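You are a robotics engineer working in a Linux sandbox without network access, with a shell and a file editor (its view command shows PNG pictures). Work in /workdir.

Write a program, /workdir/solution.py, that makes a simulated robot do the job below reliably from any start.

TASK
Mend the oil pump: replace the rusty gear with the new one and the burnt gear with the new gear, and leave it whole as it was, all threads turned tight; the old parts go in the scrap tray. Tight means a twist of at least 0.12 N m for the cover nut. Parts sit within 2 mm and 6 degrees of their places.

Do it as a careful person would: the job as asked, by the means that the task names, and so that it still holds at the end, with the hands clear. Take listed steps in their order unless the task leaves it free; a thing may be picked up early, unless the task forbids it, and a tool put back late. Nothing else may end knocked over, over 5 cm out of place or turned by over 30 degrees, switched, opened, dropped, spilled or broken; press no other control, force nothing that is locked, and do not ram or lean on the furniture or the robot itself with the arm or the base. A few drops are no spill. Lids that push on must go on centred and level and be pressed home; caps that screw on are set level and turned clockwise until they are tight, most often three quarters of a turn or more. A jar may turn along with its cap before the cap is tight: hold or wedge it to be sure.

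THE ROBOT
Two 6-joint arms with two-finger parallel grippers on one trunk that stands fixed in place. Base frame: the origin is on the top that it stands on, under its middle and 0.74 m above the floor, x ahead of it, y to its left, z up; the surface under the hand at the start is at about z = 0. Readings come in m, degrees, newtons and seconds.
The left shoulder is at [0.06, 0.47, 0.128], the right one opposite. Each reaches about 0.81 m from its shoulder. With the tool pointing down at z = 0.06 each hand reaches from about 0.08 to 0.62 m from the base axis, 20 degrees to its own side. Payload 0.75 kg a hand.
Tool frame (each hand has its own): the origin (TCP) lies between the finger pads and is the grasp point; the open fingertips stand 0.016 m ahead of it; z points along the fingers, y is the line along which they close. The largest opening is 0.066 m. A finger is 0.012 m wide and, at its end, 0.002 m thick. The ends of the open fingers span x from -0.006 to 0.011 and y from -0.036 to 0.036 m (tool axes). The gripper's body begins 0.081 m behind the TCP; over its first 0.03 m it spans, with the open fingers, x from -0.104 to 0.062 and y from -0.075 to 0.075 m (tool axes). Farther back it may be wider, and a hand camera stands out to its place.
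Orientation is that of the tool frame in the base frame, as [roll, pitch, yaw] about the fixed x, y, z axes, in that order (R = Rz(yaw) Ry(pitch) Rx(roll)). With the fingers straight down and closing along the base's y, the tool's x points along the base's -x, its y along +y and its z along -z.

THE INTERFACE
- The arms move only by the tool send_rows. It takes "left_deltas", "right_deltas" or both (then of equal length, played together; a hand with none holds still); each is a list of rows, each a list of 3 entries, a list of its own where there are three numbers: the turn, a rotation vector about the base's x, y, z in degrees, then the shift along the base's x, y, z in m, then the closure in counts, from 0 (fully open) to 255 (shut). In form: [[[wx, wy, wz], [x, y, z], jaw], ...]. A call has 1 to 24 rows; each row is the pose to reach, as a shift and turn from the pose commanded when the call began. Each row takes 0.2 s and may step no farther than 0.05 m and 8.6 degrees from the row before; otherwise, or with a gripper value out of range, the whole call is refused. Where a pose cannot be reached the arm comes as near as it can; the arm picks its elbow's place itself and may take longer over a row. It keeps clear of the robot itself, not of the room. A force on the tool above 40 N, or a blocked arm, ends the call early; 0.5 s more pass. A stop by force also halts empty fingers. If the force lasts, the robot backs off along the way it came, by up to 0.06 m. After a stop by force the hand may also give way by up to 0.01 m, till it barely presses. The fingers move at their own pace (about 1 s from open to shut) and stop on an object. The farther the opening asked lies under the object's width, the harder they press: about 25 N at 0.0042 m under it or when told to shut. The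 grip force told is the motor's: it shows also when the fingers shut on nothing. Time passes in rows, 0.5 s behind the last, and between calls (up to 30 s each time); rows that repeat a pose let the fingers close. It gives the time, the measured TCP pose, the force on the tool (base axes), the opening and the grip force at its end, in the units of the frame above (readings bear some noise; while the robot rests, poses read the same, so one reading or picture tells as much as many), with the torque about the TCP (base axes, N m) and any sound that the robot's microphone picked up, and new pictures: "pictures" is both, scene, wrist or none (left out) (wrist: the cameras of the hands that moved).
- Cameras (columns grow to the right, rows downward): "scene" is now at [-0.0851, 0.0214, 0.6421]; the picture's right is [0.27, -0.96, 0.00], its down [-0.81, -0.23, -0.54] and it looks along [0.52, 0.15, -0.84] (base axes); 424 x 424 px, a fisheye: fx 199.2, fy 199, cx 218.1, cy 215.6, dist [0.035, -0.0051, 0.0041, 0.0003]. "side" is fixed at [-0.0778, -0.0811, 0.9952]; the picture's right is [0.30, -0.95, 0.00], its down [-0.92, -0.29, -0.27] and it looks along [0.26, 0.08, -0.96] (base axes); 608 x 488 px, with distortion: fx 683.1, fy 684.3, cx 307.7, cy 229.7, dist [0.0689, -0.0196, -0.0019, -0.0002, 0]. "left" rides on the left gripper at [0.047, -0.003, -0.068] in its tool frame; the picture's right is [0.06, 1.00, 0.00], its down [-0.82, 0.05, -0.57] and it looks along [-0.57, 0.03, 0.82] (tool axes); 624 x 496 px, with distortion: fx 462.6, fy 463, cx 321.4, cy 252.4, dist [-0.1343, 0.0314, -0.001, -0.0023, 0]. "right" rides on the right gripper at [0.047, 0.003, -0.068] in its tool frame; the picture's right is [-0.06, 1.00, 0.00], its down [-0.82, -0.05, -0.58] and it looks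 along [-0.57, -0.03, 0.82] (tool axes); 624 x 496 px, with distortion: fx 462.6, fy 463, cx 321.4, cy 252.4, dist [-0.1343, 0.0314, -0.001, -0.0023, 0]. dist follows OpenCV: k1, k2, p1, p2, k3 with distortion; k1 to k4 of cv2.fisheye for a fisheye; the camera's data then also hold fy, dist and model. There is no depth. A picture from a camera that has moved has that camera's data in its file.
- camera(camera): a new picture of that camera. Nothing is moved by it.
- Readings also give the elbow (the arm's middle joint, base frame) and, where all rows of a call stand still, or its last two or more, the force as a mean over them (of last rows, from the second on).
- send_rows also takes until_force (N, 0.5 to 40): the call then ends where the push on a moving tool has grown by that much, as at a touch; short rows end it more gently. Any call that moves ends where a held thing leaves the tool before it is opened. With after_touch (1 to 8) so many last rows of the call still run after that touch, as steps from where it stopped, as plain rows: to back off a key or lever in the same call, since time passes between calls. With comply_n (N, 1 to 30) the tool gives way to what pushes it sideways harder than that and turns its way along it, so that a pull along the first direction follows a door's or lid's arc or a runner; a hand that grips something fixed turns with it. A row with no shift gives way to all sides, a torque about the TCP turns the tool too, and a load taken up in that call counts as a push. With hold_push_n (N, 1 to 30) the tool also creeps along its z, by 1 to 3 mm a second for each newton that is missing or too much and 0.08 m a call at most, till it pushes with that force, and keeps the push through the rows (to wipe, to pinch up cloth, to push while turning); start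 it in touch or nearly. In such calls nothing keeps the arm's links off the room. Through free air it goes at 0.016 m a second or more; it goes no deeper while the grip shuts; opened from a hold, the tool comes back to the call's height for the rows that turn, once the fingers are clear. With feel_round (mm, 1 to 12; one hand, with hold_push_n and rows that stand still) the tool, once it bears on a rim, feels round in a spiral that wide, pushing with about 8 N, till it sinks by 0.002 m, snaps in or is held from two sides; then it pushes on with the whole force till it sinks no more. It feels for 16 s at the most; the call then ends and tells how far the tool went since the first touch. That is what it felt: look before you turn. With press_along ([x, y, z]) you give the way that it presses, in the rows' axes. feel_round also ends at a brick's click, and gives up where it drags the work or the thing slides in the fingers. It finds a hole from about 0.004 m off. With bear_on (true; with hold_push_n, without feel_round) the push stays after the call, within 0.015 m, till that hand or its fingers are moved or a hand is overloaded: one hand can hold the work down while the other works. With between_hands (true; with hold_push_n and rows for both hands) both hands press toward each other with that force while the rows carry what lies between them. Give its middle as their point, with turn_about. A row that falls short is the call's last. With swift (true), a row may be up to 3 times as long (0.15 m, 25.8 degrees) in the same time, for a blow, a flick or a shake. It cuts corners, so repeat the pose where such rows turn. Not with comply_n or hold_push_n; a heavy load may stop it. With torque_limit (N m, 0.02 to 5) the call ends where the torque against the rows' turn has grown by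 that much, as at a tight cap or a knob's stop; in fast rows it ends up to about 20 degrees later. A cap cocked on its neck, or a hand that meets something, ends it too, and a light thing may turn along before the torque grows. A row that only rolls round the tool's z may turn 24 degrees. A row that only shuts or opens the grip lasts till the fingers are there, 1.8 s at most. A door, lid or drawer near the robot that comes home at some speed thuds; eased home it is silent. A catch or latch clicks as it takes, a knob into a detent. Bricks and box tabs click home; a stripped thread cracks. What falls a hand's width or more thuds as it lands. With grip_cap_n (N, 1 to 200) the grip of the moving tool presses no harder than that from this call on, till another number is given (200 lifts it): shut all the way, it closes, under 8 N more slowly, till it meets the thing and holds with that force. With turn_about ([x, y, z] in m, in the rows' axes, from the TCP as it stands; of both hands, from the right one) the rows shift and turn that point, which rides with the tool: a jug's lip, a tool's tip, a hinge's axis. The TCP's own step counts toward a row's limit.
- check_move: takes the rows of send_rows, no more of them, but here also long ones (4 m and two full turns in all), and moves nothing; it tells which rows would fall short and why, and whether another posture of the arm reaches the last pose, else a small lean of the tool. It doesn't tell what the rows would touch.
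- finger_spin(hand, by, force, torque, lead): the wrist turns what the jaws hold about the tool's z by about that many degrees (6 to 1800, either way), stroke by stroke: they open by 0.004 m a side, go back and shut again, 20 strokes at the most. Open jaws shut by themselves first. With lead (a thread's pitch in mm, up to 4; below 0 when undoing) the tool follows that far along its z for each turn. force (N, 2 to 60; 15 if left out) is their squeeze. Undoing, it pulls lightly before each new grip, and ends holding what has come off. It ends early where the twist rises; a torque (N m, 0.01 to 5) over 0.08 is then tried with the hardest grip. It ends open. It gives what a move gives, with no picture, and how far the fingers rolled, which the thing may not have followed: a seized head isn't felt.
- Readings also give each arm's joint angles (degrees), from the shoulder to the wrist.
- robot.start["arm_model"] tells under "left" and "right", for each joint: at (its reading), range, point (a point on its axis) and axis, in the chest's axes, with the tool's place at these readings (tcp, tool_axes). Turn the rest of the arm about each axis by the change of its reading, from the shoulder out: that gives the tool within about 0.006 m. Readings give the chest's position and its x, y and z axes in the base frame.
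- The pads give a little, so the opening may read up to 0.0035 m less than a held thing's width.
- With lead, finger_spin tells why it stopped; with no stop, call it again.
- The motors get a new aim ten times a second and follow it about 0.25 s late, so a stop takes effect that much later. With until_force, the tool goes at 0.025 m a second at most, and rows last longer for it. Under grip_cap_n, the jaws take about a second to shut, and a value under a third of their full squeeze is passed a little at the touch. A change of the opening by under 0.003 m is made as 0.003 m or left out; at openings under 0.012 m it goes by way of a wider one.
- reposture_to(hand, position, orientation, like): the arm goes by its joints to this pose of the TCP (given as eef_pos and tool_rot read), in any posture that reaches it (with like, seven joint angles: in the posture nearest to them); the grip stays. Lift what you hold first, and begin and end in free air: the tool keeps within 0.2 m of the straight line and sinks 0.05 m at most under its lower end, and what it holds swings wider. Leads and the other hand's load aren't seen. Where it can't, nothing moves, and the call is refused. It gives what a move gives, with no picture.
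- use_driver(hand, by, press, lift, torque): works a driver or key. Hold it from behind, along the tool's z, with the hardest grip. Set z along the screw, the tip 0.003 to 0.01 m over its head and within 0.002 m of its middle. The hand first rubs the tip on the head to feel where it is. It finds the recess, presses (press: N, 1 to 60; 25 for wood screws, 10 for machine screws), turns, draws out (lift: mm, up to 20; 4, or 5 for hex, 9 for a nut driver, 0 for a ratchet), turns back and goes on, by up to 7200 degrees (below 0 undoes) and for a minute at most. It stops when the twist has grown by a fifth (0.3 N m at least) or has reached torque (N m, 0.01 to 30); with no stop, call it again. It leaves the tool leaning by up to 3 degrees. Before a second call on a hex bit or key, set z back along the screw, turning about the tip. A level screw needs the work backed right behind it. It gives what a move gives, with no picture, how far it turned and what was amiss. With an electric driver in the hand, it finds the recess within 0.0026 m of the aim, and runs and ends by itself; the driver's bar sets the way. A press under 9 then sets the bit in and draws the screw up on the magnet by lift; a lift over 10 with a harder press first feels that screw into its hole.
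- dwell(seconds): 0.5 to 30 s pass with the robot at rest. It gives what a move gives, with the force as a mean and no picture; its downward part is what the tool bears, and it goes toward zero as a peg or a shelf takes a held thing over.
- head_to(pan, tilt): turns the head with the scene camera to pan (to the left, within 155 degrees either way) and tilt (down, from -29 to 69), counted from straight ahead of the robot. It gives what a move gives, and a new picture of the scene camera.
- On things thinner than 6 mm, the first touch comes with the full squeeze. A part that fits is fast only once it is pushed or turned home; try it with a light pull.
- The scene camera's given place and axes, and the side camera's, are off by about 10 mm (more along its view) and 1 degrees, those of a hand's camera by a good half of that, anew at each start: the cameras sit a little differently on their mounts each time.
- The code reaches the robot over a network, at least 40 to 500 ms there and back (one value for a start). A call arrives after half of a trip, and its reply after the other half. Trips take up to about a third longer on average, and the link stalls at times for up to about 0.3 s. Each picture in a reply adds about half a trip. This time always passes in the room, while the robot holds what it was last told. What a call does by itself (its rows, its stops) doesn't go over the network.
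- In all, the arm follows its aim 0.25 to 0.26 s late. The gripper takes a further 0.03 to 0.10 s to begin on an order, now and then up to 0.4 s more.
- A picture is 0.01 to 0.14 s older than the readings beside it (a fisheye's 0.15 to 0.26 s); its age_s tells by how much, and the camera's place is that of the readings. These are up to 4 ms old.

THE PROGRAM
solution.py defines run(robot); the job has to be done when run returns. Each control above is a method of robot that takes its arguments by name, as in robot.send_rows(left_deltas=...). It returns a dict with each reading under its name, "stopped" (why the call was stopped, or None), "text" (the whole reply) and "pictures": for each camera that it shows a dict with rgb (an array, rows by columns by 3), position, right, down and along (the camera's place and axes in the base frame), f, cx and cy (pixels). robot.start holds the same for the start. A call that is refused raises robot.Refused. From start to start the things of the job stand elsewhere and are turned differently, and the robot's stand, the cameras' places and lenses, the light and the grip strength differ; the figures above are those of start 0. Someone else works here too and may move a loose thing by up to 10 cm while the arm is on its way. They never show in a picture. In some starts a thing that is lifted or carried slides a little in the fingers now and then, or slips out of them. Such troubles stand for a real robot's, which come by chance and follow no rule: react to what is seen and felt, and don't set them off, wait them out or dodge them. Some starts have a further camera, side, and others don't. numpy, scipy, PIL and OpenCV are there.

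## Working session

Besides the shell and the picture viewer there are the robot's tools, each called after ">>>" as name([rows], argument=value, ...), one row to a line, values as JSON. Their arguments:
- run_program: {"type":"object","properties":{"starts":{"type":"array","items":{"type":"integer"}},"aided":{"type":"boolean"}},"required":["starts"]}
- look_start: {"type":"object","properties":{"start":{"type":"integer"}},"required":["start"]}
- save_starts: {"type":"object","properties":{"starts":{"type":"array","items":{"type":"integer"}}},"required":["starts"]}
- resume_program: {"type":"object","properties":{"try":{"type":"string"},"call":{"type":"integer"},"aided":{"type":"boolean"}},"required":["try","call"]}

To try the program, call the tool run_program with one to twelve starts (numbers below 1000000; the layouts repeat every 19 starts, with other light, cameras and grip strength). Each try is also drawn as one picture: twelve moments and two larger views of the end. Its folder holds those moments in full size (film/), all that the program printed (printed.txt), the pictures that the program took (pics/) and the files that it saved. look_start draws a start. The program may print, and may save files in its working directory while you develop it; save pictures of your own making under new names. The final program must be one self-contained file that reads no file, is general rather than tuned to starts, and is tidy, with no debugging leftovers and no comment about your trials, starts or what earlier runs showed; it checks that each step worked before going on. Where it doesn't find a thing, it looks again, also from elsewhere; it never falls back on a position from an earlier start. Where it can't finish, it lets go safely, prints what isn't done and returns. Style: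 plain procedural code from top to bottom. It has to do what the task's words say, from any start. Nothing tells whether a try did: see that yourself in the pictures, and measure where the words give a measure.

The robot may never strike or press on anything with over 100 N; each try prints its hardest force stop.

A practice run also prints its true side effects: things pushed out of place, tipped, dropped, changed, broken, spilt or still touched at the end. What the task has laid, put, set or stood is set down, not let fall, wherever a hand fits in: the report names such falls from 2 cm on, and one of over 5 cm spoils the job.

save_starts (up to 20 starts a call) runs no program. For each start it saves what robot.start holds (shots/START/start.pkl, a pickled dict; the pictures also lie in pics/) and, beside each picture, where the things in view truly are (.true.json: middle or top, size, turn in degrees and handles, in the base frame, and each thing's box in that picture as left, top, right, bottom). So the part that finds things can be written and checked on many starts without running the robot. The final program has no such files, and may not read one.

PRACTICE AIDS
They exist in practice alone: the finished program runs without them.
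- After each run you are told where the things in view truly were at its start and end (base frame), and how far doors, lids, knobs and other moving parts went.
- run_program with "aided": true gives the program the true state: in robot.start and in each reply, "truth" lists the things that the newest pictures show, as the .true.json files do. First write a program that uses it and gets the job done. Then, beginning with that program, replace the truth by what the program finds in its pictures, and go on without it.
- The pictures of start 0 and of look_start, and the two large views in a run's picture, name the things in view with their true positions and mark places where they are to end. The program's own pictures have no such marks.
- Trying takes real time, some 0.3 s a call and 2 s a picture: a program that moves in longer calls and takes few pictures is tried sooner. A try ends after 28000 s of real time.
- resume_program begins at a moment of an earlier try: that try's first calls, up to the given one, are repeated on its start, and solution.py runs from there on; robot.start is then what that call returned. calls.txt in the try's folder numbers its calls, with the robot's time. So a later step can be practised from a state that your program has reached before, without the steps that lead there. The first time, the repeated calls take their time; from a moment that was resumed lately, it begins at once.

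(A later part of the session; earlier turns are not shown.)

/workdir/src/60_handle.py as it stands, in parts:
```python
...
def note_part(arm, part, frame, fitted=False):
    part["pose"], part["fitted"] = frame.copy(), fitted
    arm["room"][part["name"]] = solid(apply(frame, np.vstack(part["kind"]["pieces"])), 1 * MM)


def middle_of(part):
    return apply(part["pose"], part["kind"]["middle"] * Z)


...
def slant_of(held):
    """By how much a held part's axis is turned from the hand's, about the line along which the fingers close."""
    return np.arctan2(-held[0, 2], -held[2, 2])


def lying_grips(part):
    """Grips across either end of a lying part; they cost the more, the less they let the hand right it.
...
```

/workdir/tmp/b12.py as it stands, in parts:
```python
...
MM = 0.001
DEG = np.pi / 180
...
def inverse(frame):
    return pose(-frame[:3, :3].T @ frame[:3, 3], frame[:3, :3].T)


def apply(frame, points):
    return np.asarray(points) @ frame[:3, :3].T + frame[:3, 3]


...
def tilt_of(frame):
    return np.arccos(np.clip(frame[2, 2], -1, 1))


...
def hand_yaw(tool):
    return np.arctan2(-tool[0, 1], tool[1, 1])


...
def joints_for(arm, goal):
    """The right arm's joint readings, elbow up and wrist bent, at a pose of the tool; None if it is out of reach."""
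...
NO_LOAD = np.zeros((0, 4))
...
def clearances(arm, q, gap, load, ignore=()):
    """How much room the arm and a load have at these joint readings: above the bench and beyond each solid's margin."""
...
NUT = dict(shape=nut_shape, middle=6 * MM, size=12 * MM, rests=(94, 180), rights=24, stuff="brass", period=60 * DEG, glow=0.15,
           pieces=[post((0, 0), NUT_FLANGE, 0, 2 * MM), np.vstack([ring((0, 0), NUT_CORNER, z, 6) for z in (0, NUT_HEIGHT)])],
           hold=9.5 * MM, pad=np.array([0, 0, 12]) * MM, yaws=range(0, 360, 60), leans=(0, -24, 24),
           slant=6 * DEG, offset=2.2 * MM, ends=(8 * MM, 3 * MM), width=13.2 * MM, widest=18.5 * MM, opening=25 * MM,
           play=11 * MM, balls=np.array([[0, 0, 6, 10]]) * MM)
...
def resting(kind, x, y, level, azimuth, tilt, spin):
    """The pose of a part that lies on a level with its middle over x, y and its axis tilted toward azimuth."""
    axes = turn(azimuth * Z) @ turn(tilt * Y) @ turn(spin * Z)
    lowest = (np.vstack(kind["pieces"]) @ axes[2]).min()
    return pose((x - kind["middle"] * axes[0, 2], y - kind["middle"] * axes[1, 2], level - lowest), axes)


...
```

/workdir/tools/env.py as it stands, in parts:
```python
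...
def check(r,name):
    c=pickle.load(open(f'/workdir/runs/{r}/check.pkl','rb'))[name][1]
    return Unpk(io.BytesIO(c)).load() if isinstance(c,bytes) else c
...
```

```bash
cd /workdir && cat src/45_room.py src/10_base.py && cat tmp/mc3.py
```

```text
# ---------------------------------------------------------------- keeping clear of things
# The arm is a set of balls (x, y, z, radius); the room is a dict of convex solids.
# The robot's own guard keeps the arm's foot out of the guard balls, which ride on the commanded pose.

HAND_BALLS = np.array([[-2, -43, -105, 32], [-2, 0, -105, 34], [-2, 43, -105, 32], [-81, 0, -115, 32], [-48, 0, -118, 18],
                       [50, 0, -80, 14], [-5, 0, -160, 32], [0, 0, -204, 32]]) * MM
FINGER_BALLS = np.array([[1, 1, 13, 3], [6.5, 1, 13, 3], [-2, 5, 2, 5], [7, 5, 2, 5], [1, 7, -10, 11], [0, 12, -25, 16],
                         [0, 19, -45, 22], [2, 20, -65, 24]]) * MM
SHOULDER = np.array([0.06, -0.47, 0.0])
GUARD_BALLS = np.array([[-2.5, 33, -11, 134], [-2.5, -33, -11, 134], [27, 53, -38, 117], [27, -53, -38, 117]]) * MM
NO_LOAD = np.zeros((0, 4))
ROOMY, HOVER, MOST_LEAN = 10 * MM, 40 * MM, 45 * DEG
OVERHEAD = 56 * MM      # the height at which the hand passes over any loose part, wherever that has got to


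def solid(points, margin):
    return dict(points=points, planes=np.unique(ConvexHull(points).equations.round(5), axis=0), margin=margin)


def outside(thing, points):
    """How far points lie outside a solid, at the least."""
    return (points @ thing["planes"][:, :3].T + thing["planes"][:, 3]).max(-1)


def struck(thing, eye, ways, margin, reach=np.inf):
    """Which of these lines from the eye, of so many times their length, run into a solid grown by a margin."""
    slopes = ways @ thing["planes"][:, :3].T + 1e-12
    meets = (margin - thing["planes"] @ np.r_[eye, 1]) / slopes
    return np.where(slopes < 0, meets, 0).max(1) < np.where(slopes > 0, meets, reach).min(1)


def robot_solids():
    return {"pole foot": solid(post((0, 0), 54 * MM, 0, 60 * MM), 6 * MM),
            "pole collar": solid(post((0, 0), 35 * MM, 0, 100 * MM), 6 * MM),
            "pole": solid(np.vstack([ring((-0.005, 0), 20 * MM, 0.08, 12), ring((-0.06, 0), 30 * MM, 0.55, 12)]), 10 * MM),
            "base plate": solid(post(SHOULDER, 107 * MM, 0, 12 * MM), 3 * MM),
            "base": solid(post(SHOULDER, 67 * MM, 0, 78 * MM), 5 * MM),
            "shoulder": solid(post(SHOULDER, 52 * MM, 0, 190 * MM), 8 * MM),
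            "left base": solid(post(SHOULDER * [1, -1, 1], 107 * MM, 0, 190 * MM), 5 * MM)}


def clearances(arm, q, gap, load, ignore=()):
    """How much room the arm and a load have at these joint readings: above the bench and beyond each solid's margin."""
    tool, changes = tool_at(arm, q), q + arm["offsets"] - arm["zero"]
    fingers = FINGER_BALLS + [0, gap / 2, 0, 0]
    hand = np.vstack([fingers, fingers * [1, -1, 1, 1], HAND_BALLS, load])
    upper_arm = turn(arm["axes"][0] * changes[0]) @ turn(arm["axes"][1] * changes[1]) @ (arm["points"][2] - arm["points"][1])
    forearm = np.linspace(arm["points"][1] + upper_arm, apply(tool, -WRIST * Z), 7)
    centres, radii = np.r_[apply(tool, hand[:, :3]), forearm], np.r_[hand[:, 3], np.full(7, 32 * MM)]
    guards = apply(chain(arm, q + SAG)[0], GUARD_BALLS[:, :3]) - SHOULDER - 19 * MM * Z
    found = [(centres[:, 2] - radii).min(), 0.4 * (np.linalg.norm(guards, axis=1) - GUARD_BALLS[:, 3]).min()]
    found += [(outside(thing, centres) - radii).min() - thing["margin"] for name, thing in arm["room"].items() if name not in ignore]
    return np.array(found)


def clearance(arm, q):
    return clearances(arm, q, arm["gap"], arm["load"]).min()


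def room_at(arm, goal):
    """The clearance at a pose of the tool; far below zero where that is out of reach."""
    q = joints_for(arm, goal)
    return -1.0 if q is None else clearance(arm, q)


def crowding(arm, goal, gap, ignore):
    """A cost of a pose and of the way down to it, which grows with near things, an awkward wrist and a straight elbow."""
    cost = 0.0
    for height in (0, HOVER / 2, HOVER):
        q = joints_for(arm, shifted(goal, height * Z))
        room = -np.ones(1) if q is None else clearances(arm, q, gap, NO_LOAD, ignore)
        if room.min() < 0:
            return np.inf
        cost += np.square(np.maximum(1 - room / (25 * MM), 0)).sum()
        cost += 0.1 * q[3] ** 2 + 0.02 * q[5] ** 2 + max(40 * DEG - q[4], 0) + 8 * max(46 * DEG - q[2], 0)
    return cost


def ranked(arm, options, gap, ignore):
    """Of pairs of a pose and its cost, the poses that have room, in the order of cost and crowding together."""
    queue = sorted((cost, index, False) for index, (_, cost) in enumerate(options))
    while queue and queue[0][0] < np.inf:
        cost, index, complete = heapq.heappop(queue)
        if complete:
            yield options[index][0]
        else:
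            heapq.heappush(queue, (cost + crowding(arm, options[index][0], gap, ignore), index, True))


def polar_pose(bearing, reach, height, swivel=0.0, lean=0.0):
    return hand_pose(SHOULDER + reach * heading(bearing * DEG) + height * Z, (bearing + swivel) * DEG, lean * DEG)


def route(arm, goal, floor):
    """The joint readings at the corners of a free way to the goal, above a floor but for its ends; None if there is none."""
    begin, end, start = arm["q"], joints_for(arm, goal), tool_at(arm)
    if end is None:
        return None
    need = min(ROOMY, clearance(arm, begin) - 1 * MM, clearance(arm, end) - 1 * MM)

    def passable(q):
        room = clearances(arm, q, arm["gap"], arm["load"])
        at_an_end = min(np.hypot(*(tool_at(arm, q) - frame)[:2, 3]) for frame in (start, goal)) < 15 * MM
        return within_limits(arm, q) and room.min() >= need and (at_an_end or room[0] >= floor)

    def free(a, b):
        return all(map(passable, line(arm, a, b)))

    if free(begin, end):
        return [end]
    stops = [polar_pose(bearing, reach, height) for bearing in (0, 30, 55, 80) for reach in (0.2, 0.32) for height in (0.16, 0.24)]
    for here, there in ((start, goal), (goal, start)):
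        for height in (0.03, 0.07, 0.13):
            place = here[:3, 3] + height * Z
            stops += [pose(place, here[:3, :3]), pose(place, there[:3, :3]), hand_pose(place, hand_yaw(here))]
    corners = [q for q in (joints_for(arm, stop) for stop in stops) if q is not None and clearance(arm, q) >= need]
    corners = np.array([begin, end, *corners])
    costs = np.linalg.norm((corners[:, None] - corners[None]) * [1, 1, 1, 0.5, 0.5, 0.25], axis=2) + 0.15
    checked = set()
    while True:
        before = dijkstra(costs, indices=1, return_predecessors=True)[1]
        if before[0] < 0:
            return None
        way = [0]
        while way[-1] != 1:
            way.append(before[way[-1]])
        for a, b in zip(way, way[1:]):
            if (a, b) not in checked and not free(corners[a], corners[b]):
                costs[a, b] = costs[b, a] = np.inf
                break
            checked.add((a, b))
        else:
            return list(corners[way[1:]])


def permitted(arm, corners):
    """Whether the robot's own guard lets the arm pass along these corners."""
    way = np.vstack([line(arm, a, b) for a, b in zip([arm["q"], *corners], corners)])
    way = way[np.unique(np.linspace(0, len(way) - 1, 24).round().astype(int))]
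    text = arm["robot"].check_move(**rows_for(arm, way + arm["rest"], [arm["asked"]] * len(way)))["text"]
    if "every row" not in text: trace("CHECK", text[:200])
    return "robot's body" not in text


def try_travel(arm, goal, beyond=None):
    """Moves the tool to a pose round all that is in the way; False, and no move, if it can't get there or on to beyond."""
    corners = route(arm, goal, OVERHEAD) or route(arm, goal, 0.0) if room_at(arm, goal) >= 0 else None
    if corners is None or not permitted(arm, corners if beyond is None else [*corners, joints_near(arm, beyond, corners[-1])]):
        return False
    for q in corners:
        follow(arm, q)
    if arm["adrift"]:
        restate(arm, chain(arm, arm["aim"])[0])
    return True


def travel(arm, goal):
    if not try_travel(arm, goal):
        raise Stuck("there is no free way for the arm")


def approach(arm, options, gap, height, ignore=()):
    """Takes the tool to a height above the best of these poses that it can get to; gives that pose, or None."""
    for goal in itertools.islice(ranked(arm, options, gap, ignore), 20):
        if try_travel(arm, shifted(goal, height * Z), shifted(goal, 3 * MM * unit(SHOULDER - goal[:3, 3]))):
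            return goal
    return None


"""Mends the oil pump with the right arm, guided by its hand camera."""
import heapq
import itertools

import cv2
import numpy as np
from scipy.optimize import least_squares
from scipy.sparse.csgraph import dijkstra
from scipy.spatial import ConvexHull
from scipy.spatial.transform import Rotation

MM = 0.001
DEG = np.pi / 180
X, Y, Z = np.eye(3)
DOWN = np.diag([-1.0, 1.0, -1.0])


class Stuck(Exception):
    """A step that could not be done."""


# ---------------------------------------------------------------- poses

def unit(v):
    return v / np.maximum(np.linalg.norm(v, axis=-1, keepdims=True), 1e-12)


def turn(vector):
    return cv2.Rodrigues(np.asarray(vector, float))[0]


def turn_of(matrix):
    return Rotation.from_matrix(matrix).as_rotvec()


def pose(position=(0, 0, 0), axes=np.eye(3)):
    result = np.eye(4)
    result[:3, :3], result[:3, 3] = axes, position
    return result


def flat_pose(x, y, z=0.0, yaw=0.0):
    return pose((x, y, z), turn(yaw * Z))


def inverse(frame):
    return pose(-frame[:3, :3].T @ frame[:3, 3], frame[:3, :3].T)


def apply(frame, points):
    return np.asarray(points) @ frame[:3, :3].T + frame[:3, 3]


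def nudged(frame, change):
    """The frame shifted by change[:3] and turned about its own origin by change[3:]."""
    return pose(frame[:3, 3] + change[:3], turn(change[3:]) @ frame[:3, :3])


def shifted(frame, shift):
    return pose(frame[:3, 3] + shift, frame[:3, :3])


def difference(frame, origin):
    return np.r_[frame[:3, 3] - origin[:3, 3], turn_of(frame[:3, :3] @ origin[:3, :3].T)]


def yaw_of(frame):
    return np.arctan2(frame[1, 0], frame[0, 0])


def tilt_of(frame):
    return np.arccos(np.clip(frame[2, 2], -1, 1))


def wrap(angle, period=2 * np.pi):
    return (angle + period / 2) % period - period / 2


def hand_pose(position, yaw, lean=0.0):
    """Fingers down; the camera looks toward yaw, and lean swings the fingers that way."""
    return pose(position, turn(yaw * Z) @ turn(-lean * Y) @ DOWN)


def hand_yaw(tool):
    return np.arctan2(-tool[0, 1], tool[1, 1])


def heading(yaw):
    return np.array([np.cos(yaw), np.sin(yaw), 0.0])


import sys; K=int(sys.argv[1]); N=int(sys.argv[2]); sys.argv=sys.argv[:1]; __name__='x'
exec(open('/workdir/tmp/mc.py').read())
from collections import Counter; C=Counter(); T=Counter()
for run in RUNS[K::2]:
    rng=np.random.default_rng(1); job=check(run,'s5'); arm=job['arm']; room0=dict(arm['room'])
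    for part,tilts in ((job['cover'],[0]),(job['nuts'][0],[0,94]),(job['nuts'][1],[0,180]),(job['nuts'][2],[0,94])):
        kind=part['kind']; home=middle_of(part); y0=yaw_of(part['pose']); n=0; tr=0
        while n<(N if kind is COVER else N//3) and tr<3000:
            tr+=1; p=home+rng.uniform(.03,.1)*heading(rng.uniform(0,6.283)); tilt=rng.choice(tilts)
            f=flat_pose(p[0],p[1],0,y0+rng.uniform(-.6,.6)) if kind is COVER else resting(kind,p[0],p[1],0,rng.uniform(0,6.283),tilt*DEG,0)
            pts=apply(f,np.vstack(kind['pieces']) if kind is NUT else along(OUTLINE,4*MM)[0]+3*MM*Z); room={k:v for k,v in room0.items() if k!=part['name']}
            if any(outside(t,pts).min()<1*MM for t in room.values()): continue
            me=solid(apply(f,np.vstack(kind['pieces'])),0)
            if any(outside(me,t['points']).min()<0 for t in room.values()): continue
            n+=1; arm['room']=room; note_part(arm,part,f); key=part['name'][:3]+str(tilt); T[key]+=1
            if next(ranked(arm,grips_on(part),kind['opening'],[part['name']]),None) is None:
                c=middle_of(part); d,nm=min((outside(t,c),k) for k,t in room.items() if k!=part['name'] and (kind is NUT or k in TALL)); C[key+' '+nm[:6]]+=1
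                print(run[4:],key,(c[:2]*1e3).round(),nm,'%.0f'%(d*1e3),end='; ')
print(); print(sorted(T.items())); print(sorted(C.items()))
```

```bash
cd /workdir && cat > tmp/nutl.py <<'EOF'
exec(open('/workdir/tools/env.py').read())
job=check('042_start15','s2'); arm=job['arm']; nut=job['nuts'][0]
for tilt in (94,100,180):
  f=resting(NUT,0.14,-0.2,0,0.3,tilt*DEG,0); note_part(arm,nut,f)
  print('tilt',tilt,'mid',middle_of(nut)*1e3)
  for g,c in lying_grips(nut):
    if c<20:
        q=joints_for(arm,g); r=clearances(arm,q,NUT['opening'],NO_LOAD,[nut['name']]) if q is not None else -np.ones(3)
        h=inverse(g)@f
        print('  h %.0f lean %.0f slant %.0f cost %.1f floor %.1f min %.1f'%(apply(inverse(f),apply(g,np.array([3.5,0,11])*MM))[2]*1e3,180-tilt_of(g)/DEG,slant_of(h)/DEG,c,r[0]*1e3,r.min()*1e3)) if tilt!=180 or abs(hand_yaw(g)-0.3)<.1 else None
EOF
python tmp/nutl.py | head -120; grep -n "finger_corners" -A8 src/40_shapes.py | head -30; grep -n "NUT_" src/40_shapes.py
```

```text
tilt 94 mid [ 140.  -200.     8.5]
  h 8 lean 50 slant 44 cost 2.3 floor -7.4 min -19.8
  h 8 lean 40 slant 54 cost 1.5 floor 2.2 min -22.1
  h 8 lean 30 slant 64 cost 0.8 floor 2.4 min -12.8
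  h 8 lean 20 slant 74 cost 6.4 floor 2.6 min -0.3
  h 8 lean 10 slant 84 cost 6.1 floor 3.0 min 3.0
  h 8 lean 0 slant 94 cost 6.0 floor 3.4 min 3.4
  h 8 lean 10 slant 104 cost 6.1 floor 2.9 min 2.9
  h 8 lean 20 slant 114 cost 6.4 floor 2.5 min -3.3
  h 8 lean 30 slant 124 cost 6.8 floor 2.1 min -11.0
  h 8 lean 40 slant 134 cost 7.5 floor 1.9 min -17.5
  h 8 lean 50 slant 144 cost 14.3 floor 1.8 min -21.6
  h 8 lean 50 slant -144 cost 14.3 floor -7.4 min -23.9
  h 8 lean 40 slant -134 cost 7.5 floor 2.2 min -20.0
  h 8 lean 30 slant -124 cost 6.8 floor 2.4 min -16.1
  h 8 lean 20 slant -114 cost 6.4 floor 2.6 min -8.8
  h 8 lean 10 slant -104 cost 6.1 floor 3.0 min -1.0
  h 8 lean 0 slant -94 cost 6.0 floor 3.4 min 3.4
  h 8 lean 10 slant -84 cost 6.1 floor 2.9 min 2.9
  h 8 lean 20 slant -74 cost 6.4 floor 2.5 min 2.5
  h 8 lean 30 slant -64 cost 0.8 floor 2.1 min -6.1
  h 8 lean 40 slant -54 cost 1.5 floor 1.9 min -21.8
  h 8 lean 50 slant -44 cost 2.3 floor 1.8 min -27.1
  h 3 lean 50 slant 44 cost 2.3 floor -7.0 min -22.0
  h 3 lean 40 slant 54 cost 1.5 floor 2.6 min -26.3
  h 3 lean 30 slant 64 cost 0.8 floor 2.7 min -12.4
  h 3 lean 20 slant 74 cost 6.4 floor 3.0 min 3.0
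  h 3 lean 10 slant 84 cost 6.1 floor 3.3 min 3.3
  h 3 lean 0 slant 94 cost 6.0 floor 3.7 min 3.7
  h 3 lean 10 slant 104 cost 6.1 floor 3.2 min 0.6
  h 3 lean 20 slant 114 cost 6.4 floor 2.8 min -7.5
  h 3 lean 30 slant 124 cost 6.8 floor 2.5 min -15.2
  h 3 lean 40 slant 134 cost 7.5 floor 2.2 min -19.8
  h 3 lean 50 slant 144 cost 14.3 floor 2.1 min -23.2
  h 3 lean 50 slant -144 cost 14.3 floor -7.0 min -25.3
  h 3 lean 40 slant -134 cost 7.5 floor 2.6 min -22.3
  h 3 lean 30 slant -124 cost 6.8 floor 2.7 min -18.7
  h 3 lean 20 slant -114 cost 6.4 floor 3.0 min -13.0
  h 3 lean 10 slant -104 cost 6.1 floor 3.3 min -5.2
  h 3 lean 0 slant -94 cost 6.0 floor 3.7 min 3.0
  h 3 lean 10 slant -84 cost 6.1 floor 3.2 min 3.2
  h 3 lean 20 slant -74 cost 6.4 floor 2.8 min 2.8
  h 3 lean 30 slant -64 cost 0.8 floor 2.5 min -5.7
  h 3 lean 40 slant -54 cost 1.5 floor 2.2 min -19.9
  h 3 lean 50 slant -44 cost 2.3 floor 2.1 min -24.4
tilt 100 mid [ 140.   -200.      9.12]
  h 8 lean 50 slant 50 cost 2.3 floor -7.0 min -19.8
  h 8 lean 40 slant 60 cost 1.5 floor 2.6 min -22.1
  h 8 lean 30 slant 70 cost 6.8 floor 2.8 min -12.4
  h 8 lean 20 slant 80 cost 6.4 floor 3.0 min -0.3
  h 8 lean 10 slant 90 cost 6.1 floor 3.4 min 3.0
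  h 8 lean 0 slant 100 cost 6.0 floor 3.8 min 3.8
  h 8 lean 10 slant 110 cost 6.1 floor 3.3 min 3.3
  h 8 lean 20 slant 120 cost 6.4 floor 2.9 min -3.3
  h 8 lean 30 slant 130 cost 6.8 floor 2.5 min -11.0
  h 8 lean 40 slant 140 cost 13.5 floor 2.3 min -17.5
  h 8 lean 50 slant 150 cost 14.3 floor 2.2 min -21.2
  h 8 lean 50 slant -150 cost 14.3 floor -7.0 min -23.5
  h 8 lean 40 slant -140 cost 13.5 floor 2.6 min -20.0
  h 8 lean 30 slant -130 cost 6.8 floor 2.8 min -16.1
  h 8 lean 20 slant -120 cost 6.4 floor 3.0 min -8.8
  h 8 lean 10 slant -110 cost 6.1 floor 3.4 min -1.0
  h 8 lean 0 slant -100 cost 6.0 floor 3.8 min 3.8
  h 8 lean 10 slant -90 cost 6.1 floor 3.3 min 3.3
  h 8 lean 20 slant -80 cost 6.4 floor 2.9 min 2.9
  h 8 lean 30 slant -70 cost 6.8 floor 2.5 min -5.7
  h 8 lean 40 slant -60 cost 1.5 floor 2.3 min -21.4
  h 8 lean 50 slant -50 cost 2.3 floor 2.2 min -27.1
  h 3 lean 50 slant 50 cost 2.3 floor -6.1 min -22.0
  h 3 lean 40 slant 60 cost 1.5 floor 3.5 min -26.3
  h 3 lean 30 slant 70 cost 6.8 floor 3.7 min -11.5
  h 3 lean 20 slant 80 cost 6.4 floor 3.9 min 3.9
  h 3 lean 10 slant 90 cost 6.1 floor 4.2 min 4.2
  h 3 lean 0 slant 100 cost 6.0 floor 4.6 min 4.6
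  h 3 lean 10 slant 110 cost 6.1 floor 4.2 min 0.7
  h 3 lean 20 slant 120 cost 6.4 floor 3.7 min -7.4
  h 3 lean 30 slant 130 cost 6.8 floor 3.4 min -15.1
  h 3 lean 40 slant 140 cost 13.5 floor 3.2 min -19.8
  h 3 lean 50 slant 150 cost 14.3 floor 3.1 min -23.2
  h 3 lean 50 slant -150 cost 14.3 floor -6.1 min -25.3
  h 3 lean 40 slant -140 cost 13.5 floor 3.5 min -22.3
  h 3 lean 30 slant -130 cost 6.8 floor 3.7 min -18.7
  h 3 lean 20 slant -120 cost 6.4 floor 3.9 min -13.0
  h 3 lean 10 slant -110 cost 6.1 floor 4.2 min -5.2
  h 3 lean 0 slant -100 cost 6.0 floor 4.6 min 3.0
  h 3 lean 10 slant -90 cost 6.1 floor 4.2 min 4.2
  h 3 lean 20 slant -80 cost 6.4 floor 3.7 min 3.7
  h 3 lean 30 slant -70 cost 6.8 floor 3.4 min -4.8
  h 3 lean 40 slant -60 cost 1.5 floor 3.2 min -20.0
  h 3 lean 50 slant -50 cost 2.3 floor 3.1 min -24.4
tilt 180 mid [ 140. -200.    7.]
  h 8 lean 50 slant 130 cost 8.3 floor -10.7 min -21.5
  h 8 lean 40 slant 140 cost 13.5 floor -1.1 min -23.8
  h 8 lean 30 slant 150 cost 12.8 floor -1.0 min -16.1
  h 8 lean 20 slant 160 cost 12.4 floor -0.7 min -0.7
  h 8 lean 10 slant 170 cost 12.1 floor -0.4 min -0.4
  h 8 lean 0 slant 180 cost 12.0 floor -0.0 min -0.0
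  h 8 lean 10 slant -170 cost 12.1 floor -0.5 min -0.5
  h 8 lean 20 slant -160 cost 12.4 floor -0.9 min -4.9
  h 8 lean 30 slant -150 cost 12.8 floor -1.2 min -12.6
  h 8 lean 40 slant -140 cost 13.5 floor -1.5 min -18.4
  h 8 lean 50 slant -130 cost 8.3 floor -1.6 min -25.0
  h 3 lean 50 slant 130 cost 8.3 floor -5.7 min -20.5
  h 3 lean 40 slant 140 cost 13.5 floor 3.9 min -23.8
  h 3 lean 30 slant 150 cost 12.8 floor 4.0 min -11.1
  h 3 lean 20 slant 160 cost 12.4 floor 4.3 min 1.6
  h 3 lean 10 slant 170 cost 12.1 floor 4.6 min 4.6
  h 3 lean 0 slant 180 cost 12.0 floor 5.0 min 5.0
  h 3 lean 10 slant -170 cost 12.1 floor 4.5 min 3.2
  h 3 lean 20 slant -160 cost 12.4 floor 4.1 min -4.9
  h 3 lean 30 slant -150 cost 12.8 floor 3.8 min -12.6
  h 3 lean 40 slant -140 cost 13.5 floor 3.5 min -18.4
  h 3 lean 50 slant -130 cost 8.3 floor 3.4 min -21.8
19:def finger_corners(gap, side):
20-    """In the tool's frame: both corners of a fingertip, a point on its inner edge and one on its outer edge."""
21-    corners = np.array([[8.8, 0.0, 16.17], [-1.42, -0.14, 15.83], [-18.16, 4.6, -30], [13.6, 13.35, -10]]) * MM
22-    return (corners + gap / 2 * Y) * [1, side, 1]
23-
24-
25-def finger_shape(gap):
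26-    groups = []
27-    for side in (-1, 1):
28:        tip, heel, inner, outer = finger_corners(gap, side)
29-        points, ways = along(np.array([outer, tip, heel, inner]), 1.5 * MM, closed=False)
30-        groups.append(edges((points, side * ways), "grey", -1))
31-    return lambda eye: groups
32-
33-
34-def plate_edges(eye):
35-    behind = [np.vstack([1.04 * OUTLINE + z * Z for z in (PLATE_TOP, COVER_TOP)]), PORTS,
36-              np.vstack([post(stud, NUT_FLANGE, COVER_TOP, BOSS_TOP) for stud in STUDS])]
7:NUT_HEIGHT, NUT_CORNER, NUT_FLANGE, NUT_BORE = 13 * MM, 8.03 * MM, 8.7 * MM, 4.27 * MM
36:              np.vstack([post(stud, NUT_FLANGE, COVER_TOP, BOSS_TOP) for stud in STUDS])]
46:    behind = [post(stud, NUT_FLANGE, COVER_TOP, COVER_TOP + NUT_HEIGHT) for stud in STUDS]
52:    bores = [edges(around(stud, NUT_BORE, COVER_TOP + NUT_HEIGHT, 16), "grey", -1) for stud in STUDS]
66:    corners = ring((0, 0), NUT_CORNER, NUT_HEIGHT, 6)
67:    return [edges(around((0, 0), NUT_BORE, NUT_HEIGHT, 24), "warm", -1),
70:            edges(facing(around((0, 0), NUT_FLANGE, 0, 48), eye, 1, 0.1), "warm", 1)]
```

```bash
cd /workdir && cat src/65_job.py
```

```text
# ---------------------------------------------------------------- the nuts

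LEAD = 1.25 * MM / (360 * DEG)      # how far a nut rises as it turns
NUT_FREE = 63.5 * MM                # the height of a nut's foot where it leaves the thread
MOST_TURN = 10 * 360 * DEG          # far more than the thread is long
TIGHT = 0.2                         # the twist, beyond that of a running nut, at which tightening ends


def nut_strokes(arm, nut, frame):
    """The grip on a nut on a stud at which its counter-clockwise strokes begin, and their angle."""
    for stroke in (120, 60):
        costs = {yaw: crowding(arm, grip_pose(frame, NUT["hold"], NUT["pad"], yaw_of(frame) + yaw * DEG, 0), NUT["opening"],
                               (nut["name"], "cover", "stud 1", "stud 2", "stud 3")) for yaw in range(0, 360, 15)}
        cost, first = min((max(costs[(yaw + step) % 360] for step in range(0, stroke + 1, 15)), yaw) for yaw in NUT["yaws"])
        if cost < np.inf:
            trace("strokes", nut["name"], first, stroke, cost)
            return grip_pose(frame, NUT["hold"], NUT["pad"], yaw_of(frame) + first * DEG, 0), stroke * DEG
    raise Stuck(f"there is no room to turn the {nut['name']}")


def comes_free(arm):
    """Whether a light pull lifts the gripped nut off its stud."""
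    start = tool_at(arm)
    for aimed in np.arange(2, 19, 2.5) * MM:
        send(arm, [aim_for(arm, joints_near(arm, shifted(start, aimed * Z), arm["q"]))] * 2)
        trace("pull", (tool_at(arm)[2, 3] - start[2, 3]) * 1e3, arm["gap"] * 1e3, push(arm))
        if push(arm) < -9:
            break
        if tool_at(arm)[2, 3] - start[2, 3] > 6 * MM:
            return True
    return False


def turn_nut(arm, nut, angle):
    """Shuts the fingers on a nut on its stud and turns it counter-clockwise by the angle."""
    if arm["asked"]:
        turned = send(arm, [idle(arm), idle(arm), rolled(idle(arm), angle)], [arm["asked"], 0, 0])
    else:
        turned = send(arm, [rolled(arm["aim"], angle)])
    if not (turned and gripping(arm, NUT)):
        nut["fitted"] = False
        raise Stuck(f"the fingers are not on the {nut['name']}")
    nut["pose"][2, 3] = np.clip(nut["pose"][2, 3] + LEAD * angle, COVER_TOP, NUT_FREE)


def reach_nut(arm, goal):
    """Brings the open fingers round a nut on its stud: from above, or by rolling back if they are there."""
    if np.linalg.norm(miss_at(arm, goal, TIP * Z)) > 8 * MM:
        set_gap(arm, NUT["opening"])
        travel(arm, shifted(goal, HOVER * Z))
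        return dive(arm, goal, 12 * MM, TIP * Z)
    back = rolled(idle(arm), arm["q"][5] - joints_near(arm, goal, arm["q"])[5])
    send(arm, [idle(arm)] * 3 + [back], [arm["asked"]] * 2 + [NUT["opening"]] * 2)
    if np.linalg.norm(miss_at(arm, goal, TIP * Z)) > 1.8 * MM:
        trace("  resettle", miss_at(arm, goal, TIP * Z) * 1e3)
        settle(arm, goal, 1.2 * MM)


def unscrew(job, nut):
    """Turns a nut off its stud and lifts it."""
    arm = job["arm"]
    begin, stroke = nut_strokes(arm, nut, nut["pose"])
    grip = inverse(nut["pose"]) @ begin
    for _ in range(round(MOST_TURN / stroke)):
        reach_nut(arm, nut["pose"] @ grip)
        turn_nut(arm, nut, stroke)
        if _ < 1 or abs(arm["gap"] - NUT["width"]) > 1 * MM: state(arm, "stroke")
        if nut["pose"][2, 3] > NUT_FREE - 0.5 * MM:
            held = inverse(tool_at(arm)) @ pose(nut["pose"][:3, 3], tool_at(arm)[:3, :3] @ grip[:3, :3].T)
            if comes_free(arm):
                trace("free after", _ + 1, held[:3, 3] * 1e3)
                note_held(job, nut, tool_at(arm) @ held)
                lift(arm, 0, 25 * MM)
                return check_hold(job)
    raise Stuck(f"the {nut['name']} does not come off")


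def start_nut(job, nut):
    """Sets the held nut on its stud and turns it until the thread has caught."""
    arm = job["arm"]
    loose = shifted(nut["seat"], (NUT_FREE - COVER_TOP) * Z)
    begin, stroke = nut_strokes(arm, nut, loose)
    end = hand_pose(begin[:3, 3], hand_yaw(begin) + stroke)
    for _ in range(4):
        travel(arm, shifted(end, 25 * MM * Z))
        if not held_well(job):
            raise Stuck(f"the {nut['name']} has slid in the fingers")
        dive(arm, shifted(end, loose[:3, 3] - apply(end, nut["held"][:3, 3])), 8 * MM, nut["held"][:3, 3])
        sink(arm, 4 * MM)
        if measure_hold(job) and np.hypot(*difference(tool_at(arm) @ nut["held"], loose)[:2]) < 2.2 * MM:
            trace("on stud", difference(tool_at(arm) @ nut["held"], loose)[:3] * 1e3)
            frame = flat_pose(*loose[:2, 3], NUT_FREE - LEAD * stroke, yaw_of(tool_at(arm) @ nut["held"]))
            send(arm, [rolled(arm["aim"], -stroke)])
            caught = not comes_free(arm)
            check_hold(job)
            if caught:
                release(job)
                return note_part(arm, nut, frame, True)
        lift(arm, 16 * MM, 20 * MM)
    raise Stuck(f"the {nut['name']} does not catch its thread")


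def tighten(job, nut, doubt):
    """Runs a nut down in long strokes, and in short steps near its seat, until the twist rises or the flats slip.

    doubt: by how much the nut may be lower than noted."""
    arm = job["arm"]
    begin, stroke = nut_strokes(arm, nut, nut["pose"])
    grip, running = inverse(nut["pose"]) @ hand_pose(begin[:3, 3], hand_yaw(begin) + stroke), []
    for _ in range(round(MOST_TURN / stroke)):
        reach_nut(arm, nut["pose"] @ grip)
        rest, narrowest = stroke, np.inf
        while rest > 1 * DEG:
            to_go = (nut["pose"][2, 3] - doubt - COVER_TOP) / LEAD
            step = np.clip(to_go - 30 * DEG, 5 * DEG, rest)
            turn_nut(arm, nut, -step)
            rest, narrowest = rest - step, min(narrowest, arm["gap"])
            rise = twist(arm) - np.median(running[:15] or [0.08])
            running.append(twist(arm))
            if rise > 0.06: trace("   twist", rise, arm["gap"] * 1e3)
            if rise > TIGHT or rise > TIGHT / 2 and arm["gap"] > narrowest + 0.6 * MM:
                trace("tight after", _, (stroke - rest) / DEG, "running", np.median(running[:15]))
                state(arm, "tight")
                if to_go - step > 360 * DEG:
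                    unscrew(job, nut)
                    raise Stuck(f"the {nut['name']} binds above its seat")
                set_gap(arm, NUT["opening"])
                note_part(arm, nut, nut["pose"], True)
                return rise_clear(arm)
    nut["fitted"] = False
    raise Stuck(f"the {nut['name']} does not get tight")


# ---------------------------------------------------------------- the gears and the cover

def tell_gears_apart(job):
    """Notes the seats of the old gears in the open pump: the rusty one is the redder."""
    arm, pump, found = job["arm"], job["pump"], []
    views = look_at_seat(arm, GEAR, pump @ flat_pose(0, 0, GEAR_FOOT))
    for side in (1, -1):
        seat = pump @ flat_pose(0, side * GEAR_APART / 2, GEAR_FOOT)
        frame = seated_pose(views, GEAR, seat) if views else None
        if frame is None:
            raise Stuck("the old gears are not to be seen in the pump")
        red, blue = np.median(sample(tints(views[0]), project(views[0], apply(seat, ring((0, 0), 11 * MM, GEAR_FACE)))[None])[0], 0)
        found.append((red - blue, flat_pose(*seat[:3, 3], yaw_of(frame))))
    for old, new, (_, seat) in zip(job["old"], job["new"], sorted(found, key=lambda entry: -entry[0])):
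        old["seat"] = new["seat"] = seat
        note_part(arm, old, seat, True)


def mesh(job, gear):
    """Turns a gear's seat so that its teeth fall between those of the gear beside it."""
    pump, beside = job["pump"], next(other["seat"] for other in job["new"] if other is not gear)
    views = look_at_seat(job["arm"], GEAR, pump @ flat_pose(0, 0, GEAR_FOOT))
    frame = seated_pose(views, GEAR, beside) if views else None
    if frame is not None:
        trace("mesh", wrap(TOOTH / 2 + 2 * yaw_of(pump) - yaw_of(frame) - yaw_of(gear["seat"]), TOOTH) / DEG)
        gear["seat"] = flat_pose(*gear["seat"][:3, 3], TOOTH / 2 + 2 * yaw_of(pump) - yaw_of(frame))


def insert(job):
    """Lowers the held gear or cover into its seat, lets it settle and looks that it is home."""
    arm, part, depth = job["arm"], job["holding"], 20 * MM
    seats = [part["seat"] @ flat_pose(0, 0, 0, spin) for spin in np.arange(0, 359 * DEG, part["kind"]["period"])]
    goal = approach(arm, [(seat @ inverse(part["held"]), 0.0) for seat in seats], part["kind"]["opening"], depth + 22 * MM)
    if goal is None:
        raise Stuck(f"there is no room to fit the {part['name']}")
    seat = goal @ part["held"]
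    for _ in range(3):
        if not held_well(job):
            raise Stuck(f"the {part['name']} has slid in the fingers")
        goal = seat @ inverse(part["held"])
        dive(arm, shifted(goal, (depth - 4 * MM) * Z), 8 * MM, apply(part["held"], 10 * MM * Z))
        height = lower(arm, goal, 15)
        trace("inserted", part["name"], height * 1e3)
        check_hold(job)
        if height < 14 * MM:
            release(job)
            rise_clear(arm)
            if seen_at_seat(arm, part) and part["fitted"]:
                return
            break
        lift(arm, 10 * MM, 22 * MM)
    raise Stuck(f"the {part['name']} does not go home")


def scrap(job, gear, end):
    """Takes an old gear to one end (1 or -1) of the scrap tray."""
    arm = job["arm"]
    if job["holding"] is not gear:
        if not gear["fitted"]:
            if in_tray(job, gear):
                return
            locate(job, gear)
        take(job, gear)
    options = []
    for along_tray, across, swivel, lean in itertools.product((36 * end, 20 * end, 0), (-12, 0, 12), (-20, 0, 20), (39, 48, 57)):
        spot = apply(job["tray"], [along_tray * MM, across * MM, TRAY_FLOOR])
        yaw = np.arctan2(*(spot - SHOULDER)[1::-1]) + swivel * DEG
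        options.append((resting_tool(gear, spot, yaw, lean * DEG), (36 - abs(along_tray)) / 8 + abs(across) / 20 + (lean - 39) / 15))
    goal = approach(arm, options, GEAR["opening"], HOVER, ["tray"])
    if goal is None:
        raise Stuck("the scrap tray is out of reach")
    check_hold(job)
    if not tray_in_place(job):
        note_tray(job, [])
        raise Stuck("the scrap tray has moved")
    go(arm, shifted(goal, 14 * MM * Z), 2.5 * MM)
    lower(arm, goal)
    trace("into tray", -miss_at(arm, goal, 0 * Z)[2] * 1e3, arm["q"][2] / DEG, (180 - tilt_of(goal) / DEG))
    release(job)
    rise_clear(arm)
    if not in_tray(job, gear):
        raise Stuck(f"the {gear['name']} is not to be seen in the tray")


def fit_gear(job, gear):
    if job["holding"] is None:
        mesh(job, gear)
    pick_up(job, gear)
    if not gear["fitted"]:
        insert(job)


def true_up(job):
    """Looks that both new gears are home, and turns them until their teeth stand as those of the old ones did."""
    arm = job["arm"]
    if job["holding"] is not None:
        fit_gear(job, job["holding"])
    for attempt in range(4):
        for gear in job["new"]:
            if not (seen_at_seat(arm, gear) and gear["fitted"]):
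                gear["fitted"] = False
                fit_gear(job, gear)
        misses = [wrap(yaw_of(old["seat"]) - yaw_of(new["pose"]), TOOTH) for old, new in zip(job["old"], job["new"])]
        miss, gear = max(zip(misses, job["new"]), key=lambda entry: abs(entry[0]))
        trace("phase", np.degrees(misses))
        if abs(miss) < 3.5 * DEG or attempt == 3:
            return
        seize(job, gear)
        axis = pose(gear["seat"][:3, 3])
        goal = axis @ flat_pose(0, 0, 0, miss + np.sign(miss) * 1 * DEG) @ inverse(axis) @ tool_at(arm)
        for _ in range(2):
            send(arm, [aim_for(arm, joints_near(arm, goal, arm["q"]))] * 2)
        release(job)
        rise_clear(arm)


def fit_cover(job, cover):
    pick_up(job, cover)
    if not cover["fitted"]:
        insert(job)


def fit_nut(job, nut):
    if not nut["fitted"]:
        pick_up(job, nut)
    if nut["fitted"]:
        return tighten(job, nut, 2 * MM)
    start_nut(job, nut)
    tighten(job, nut, 0)


def take_off(job, part):
    """Takes a nut or the cover off the pump and sets it on the mat."""
    if job["holding"] is not part:
        if not part["fitted"]:
            locate(job, part)
        if not raised(part["kind"], middle_of(part)):
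            return
        if part["fitted"] and part["kind"] is NUT:
            unscrew(job, part)
        else:
            take(job, part)
    set_down(job)


# ---------------------------------------------------------------- the job

def clear_the_view(job):
    """Draws both hands back from over the bench."""
    right, left = job["arm"], make_arm(job["arm"]["robot"], "left")
    take_reading(left, right["reply"])
    tuck(left)
    take_reading(right, left["reply"])
    tuck(right)


def look_over_bench(job):
    """Finds the things on the bench, and calibrates the arm against the pump."""
    arm = job["arm"]
    leaflet = find_leaflet(arm["robot"])
    if leaflet is not None:
        arm["room"]["leaflet"] = solid(apply(leaflet, LEAFLET), 25 * MM)
    pump, views = find_pump(arm)
    note_pump_bulk(arm, pump, BOSS_TOP)
    pump, closer = calibrate_at_pump(arm, pump)
    note_pump_bulk(arm, pump, BOSS_TOP)
    job["pump"], views = pump, [place_view(arm, view) for view in views + closer]
    if leaflet is not None:
        note_leaflet(arm, leaflet, views)
    note_tray(job, views)
    note_bench(job, views)
    note_pump_bulk(arm, pump, COVER_FOOT)
    for part, place in zip((job["cover"], *job["nuts"]), [(0, 0, COVER_FOOT), *np.c_[STUDS, np.full(3, COVER_TOP)]]):
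        part["seat"] = pump @ flat_pose(*place)
        note_part(arm, part, part["seat"], True)


def recover(job):
    """After a mishap: notes where a lost part will have landed, and brings the hand up into free air."""
    arm, part = job["arm"], job["holding"]
    relax(arm)
    if part is not None and slipped_out(job):
        x, y, z = apply(tool_at(arm) @ part["held"], part["kind"]["middle"] * Z)
        below = [thing for name, thing in arm["room"].items() if name in ("cover", "pump", "plate")]
        level = next((height for height in np.arange(z, 0, -MM) if any(outside(thing, [x, y, height]) < 0 for thing in below)), 0.0)
        job["holding"], arm["load"] = None, NO_LOAD
        note_part(arm, part, flat_pose(x, y, level))
    if job["holding"] is None and arm["asked"] < NUT["opening"]:
        set_gap(arm, max(arm["gap"] + 8 * MM, NUT["opening"]))
    if clearance(arm, arm["q"]) < ROOMY:
        lift(arm, 16 * MM, HOVER)


def persist(job, step, *details):
    """Does a step, and takes it up again after a mishap; False if it could not be done."""
    for attempt in range(8):
        try:
            if attempt:
                recover(job)
            step(job, *details)
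            return True
        except (Stuck, ValueError, job["arm"]["robot"].Refused) as trouble:
            print(f"Trouble: {trouble}.")
            trace("TROUBLE", trouble, job["arm"]["reply"]["stopped"])
    return False


def let_go(job):
    """Sets down whatever the hand still holds."""
    recover(job)
    if job["holding"] is not None:
        set_down(job)


def draw_back(job):
    travel(job["arm"], polar_pose(0, 0.2, 0.24))


def make_job(robot):
    return dict(arm=make_arm(robot, "right"), lumps={}, holding=None, cover=make_part("cover", COVER),
                nuts=[make_part(f"nut {number}", NUT) for number in (1, 2, 3)],
                old=[make_part("rusty gear", RUSTY_GEAR), make_part("burnt gear", BURNT_GEAR)],
                new=[make_part(f"new gear {number}", GEAR) for number in (1, 2)])


def steps_of(job):
    steps = [("draw the hands back", clear_the_view), ("find the things on the bench", look_over_bench)]
    steps += [(f"take off the {part['name']}", take_off, part) for part in (*job["nuts"], job["cover"])]
    steps += [("tell the old gears apart", tell_gears_apart)]
    for old, new, end in zip(job["old"], job["new"], (1, -1)):
        steps += [(f"put the {old['name']} in the scrap tray", scrap, old, end), (f"fit the {new['name']}", fit_gear, new)]
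    steps += [("true up the new gears", true_up), ("fit the cover", fit_cover, job["cover"])]
    return steps + [(f"fit and tighten the {nut['name']}", fit_nut, nut) for nut in job["nuts"]]


def run(robot):
    job, undone, blocked = make_job(robot), [], False
    for label, step, *details in steps_of(job):
        if blocked or not persist(job, step, *details):
            undone.append(label)
            blocked = blocked or step is not scrap or details[0]["fitted"]
            persist(job, let_go)
    persist(job, draw_back)
    print("Not done: " + "; ".join(undone) + "." if undone else "The pump is mended.")
```

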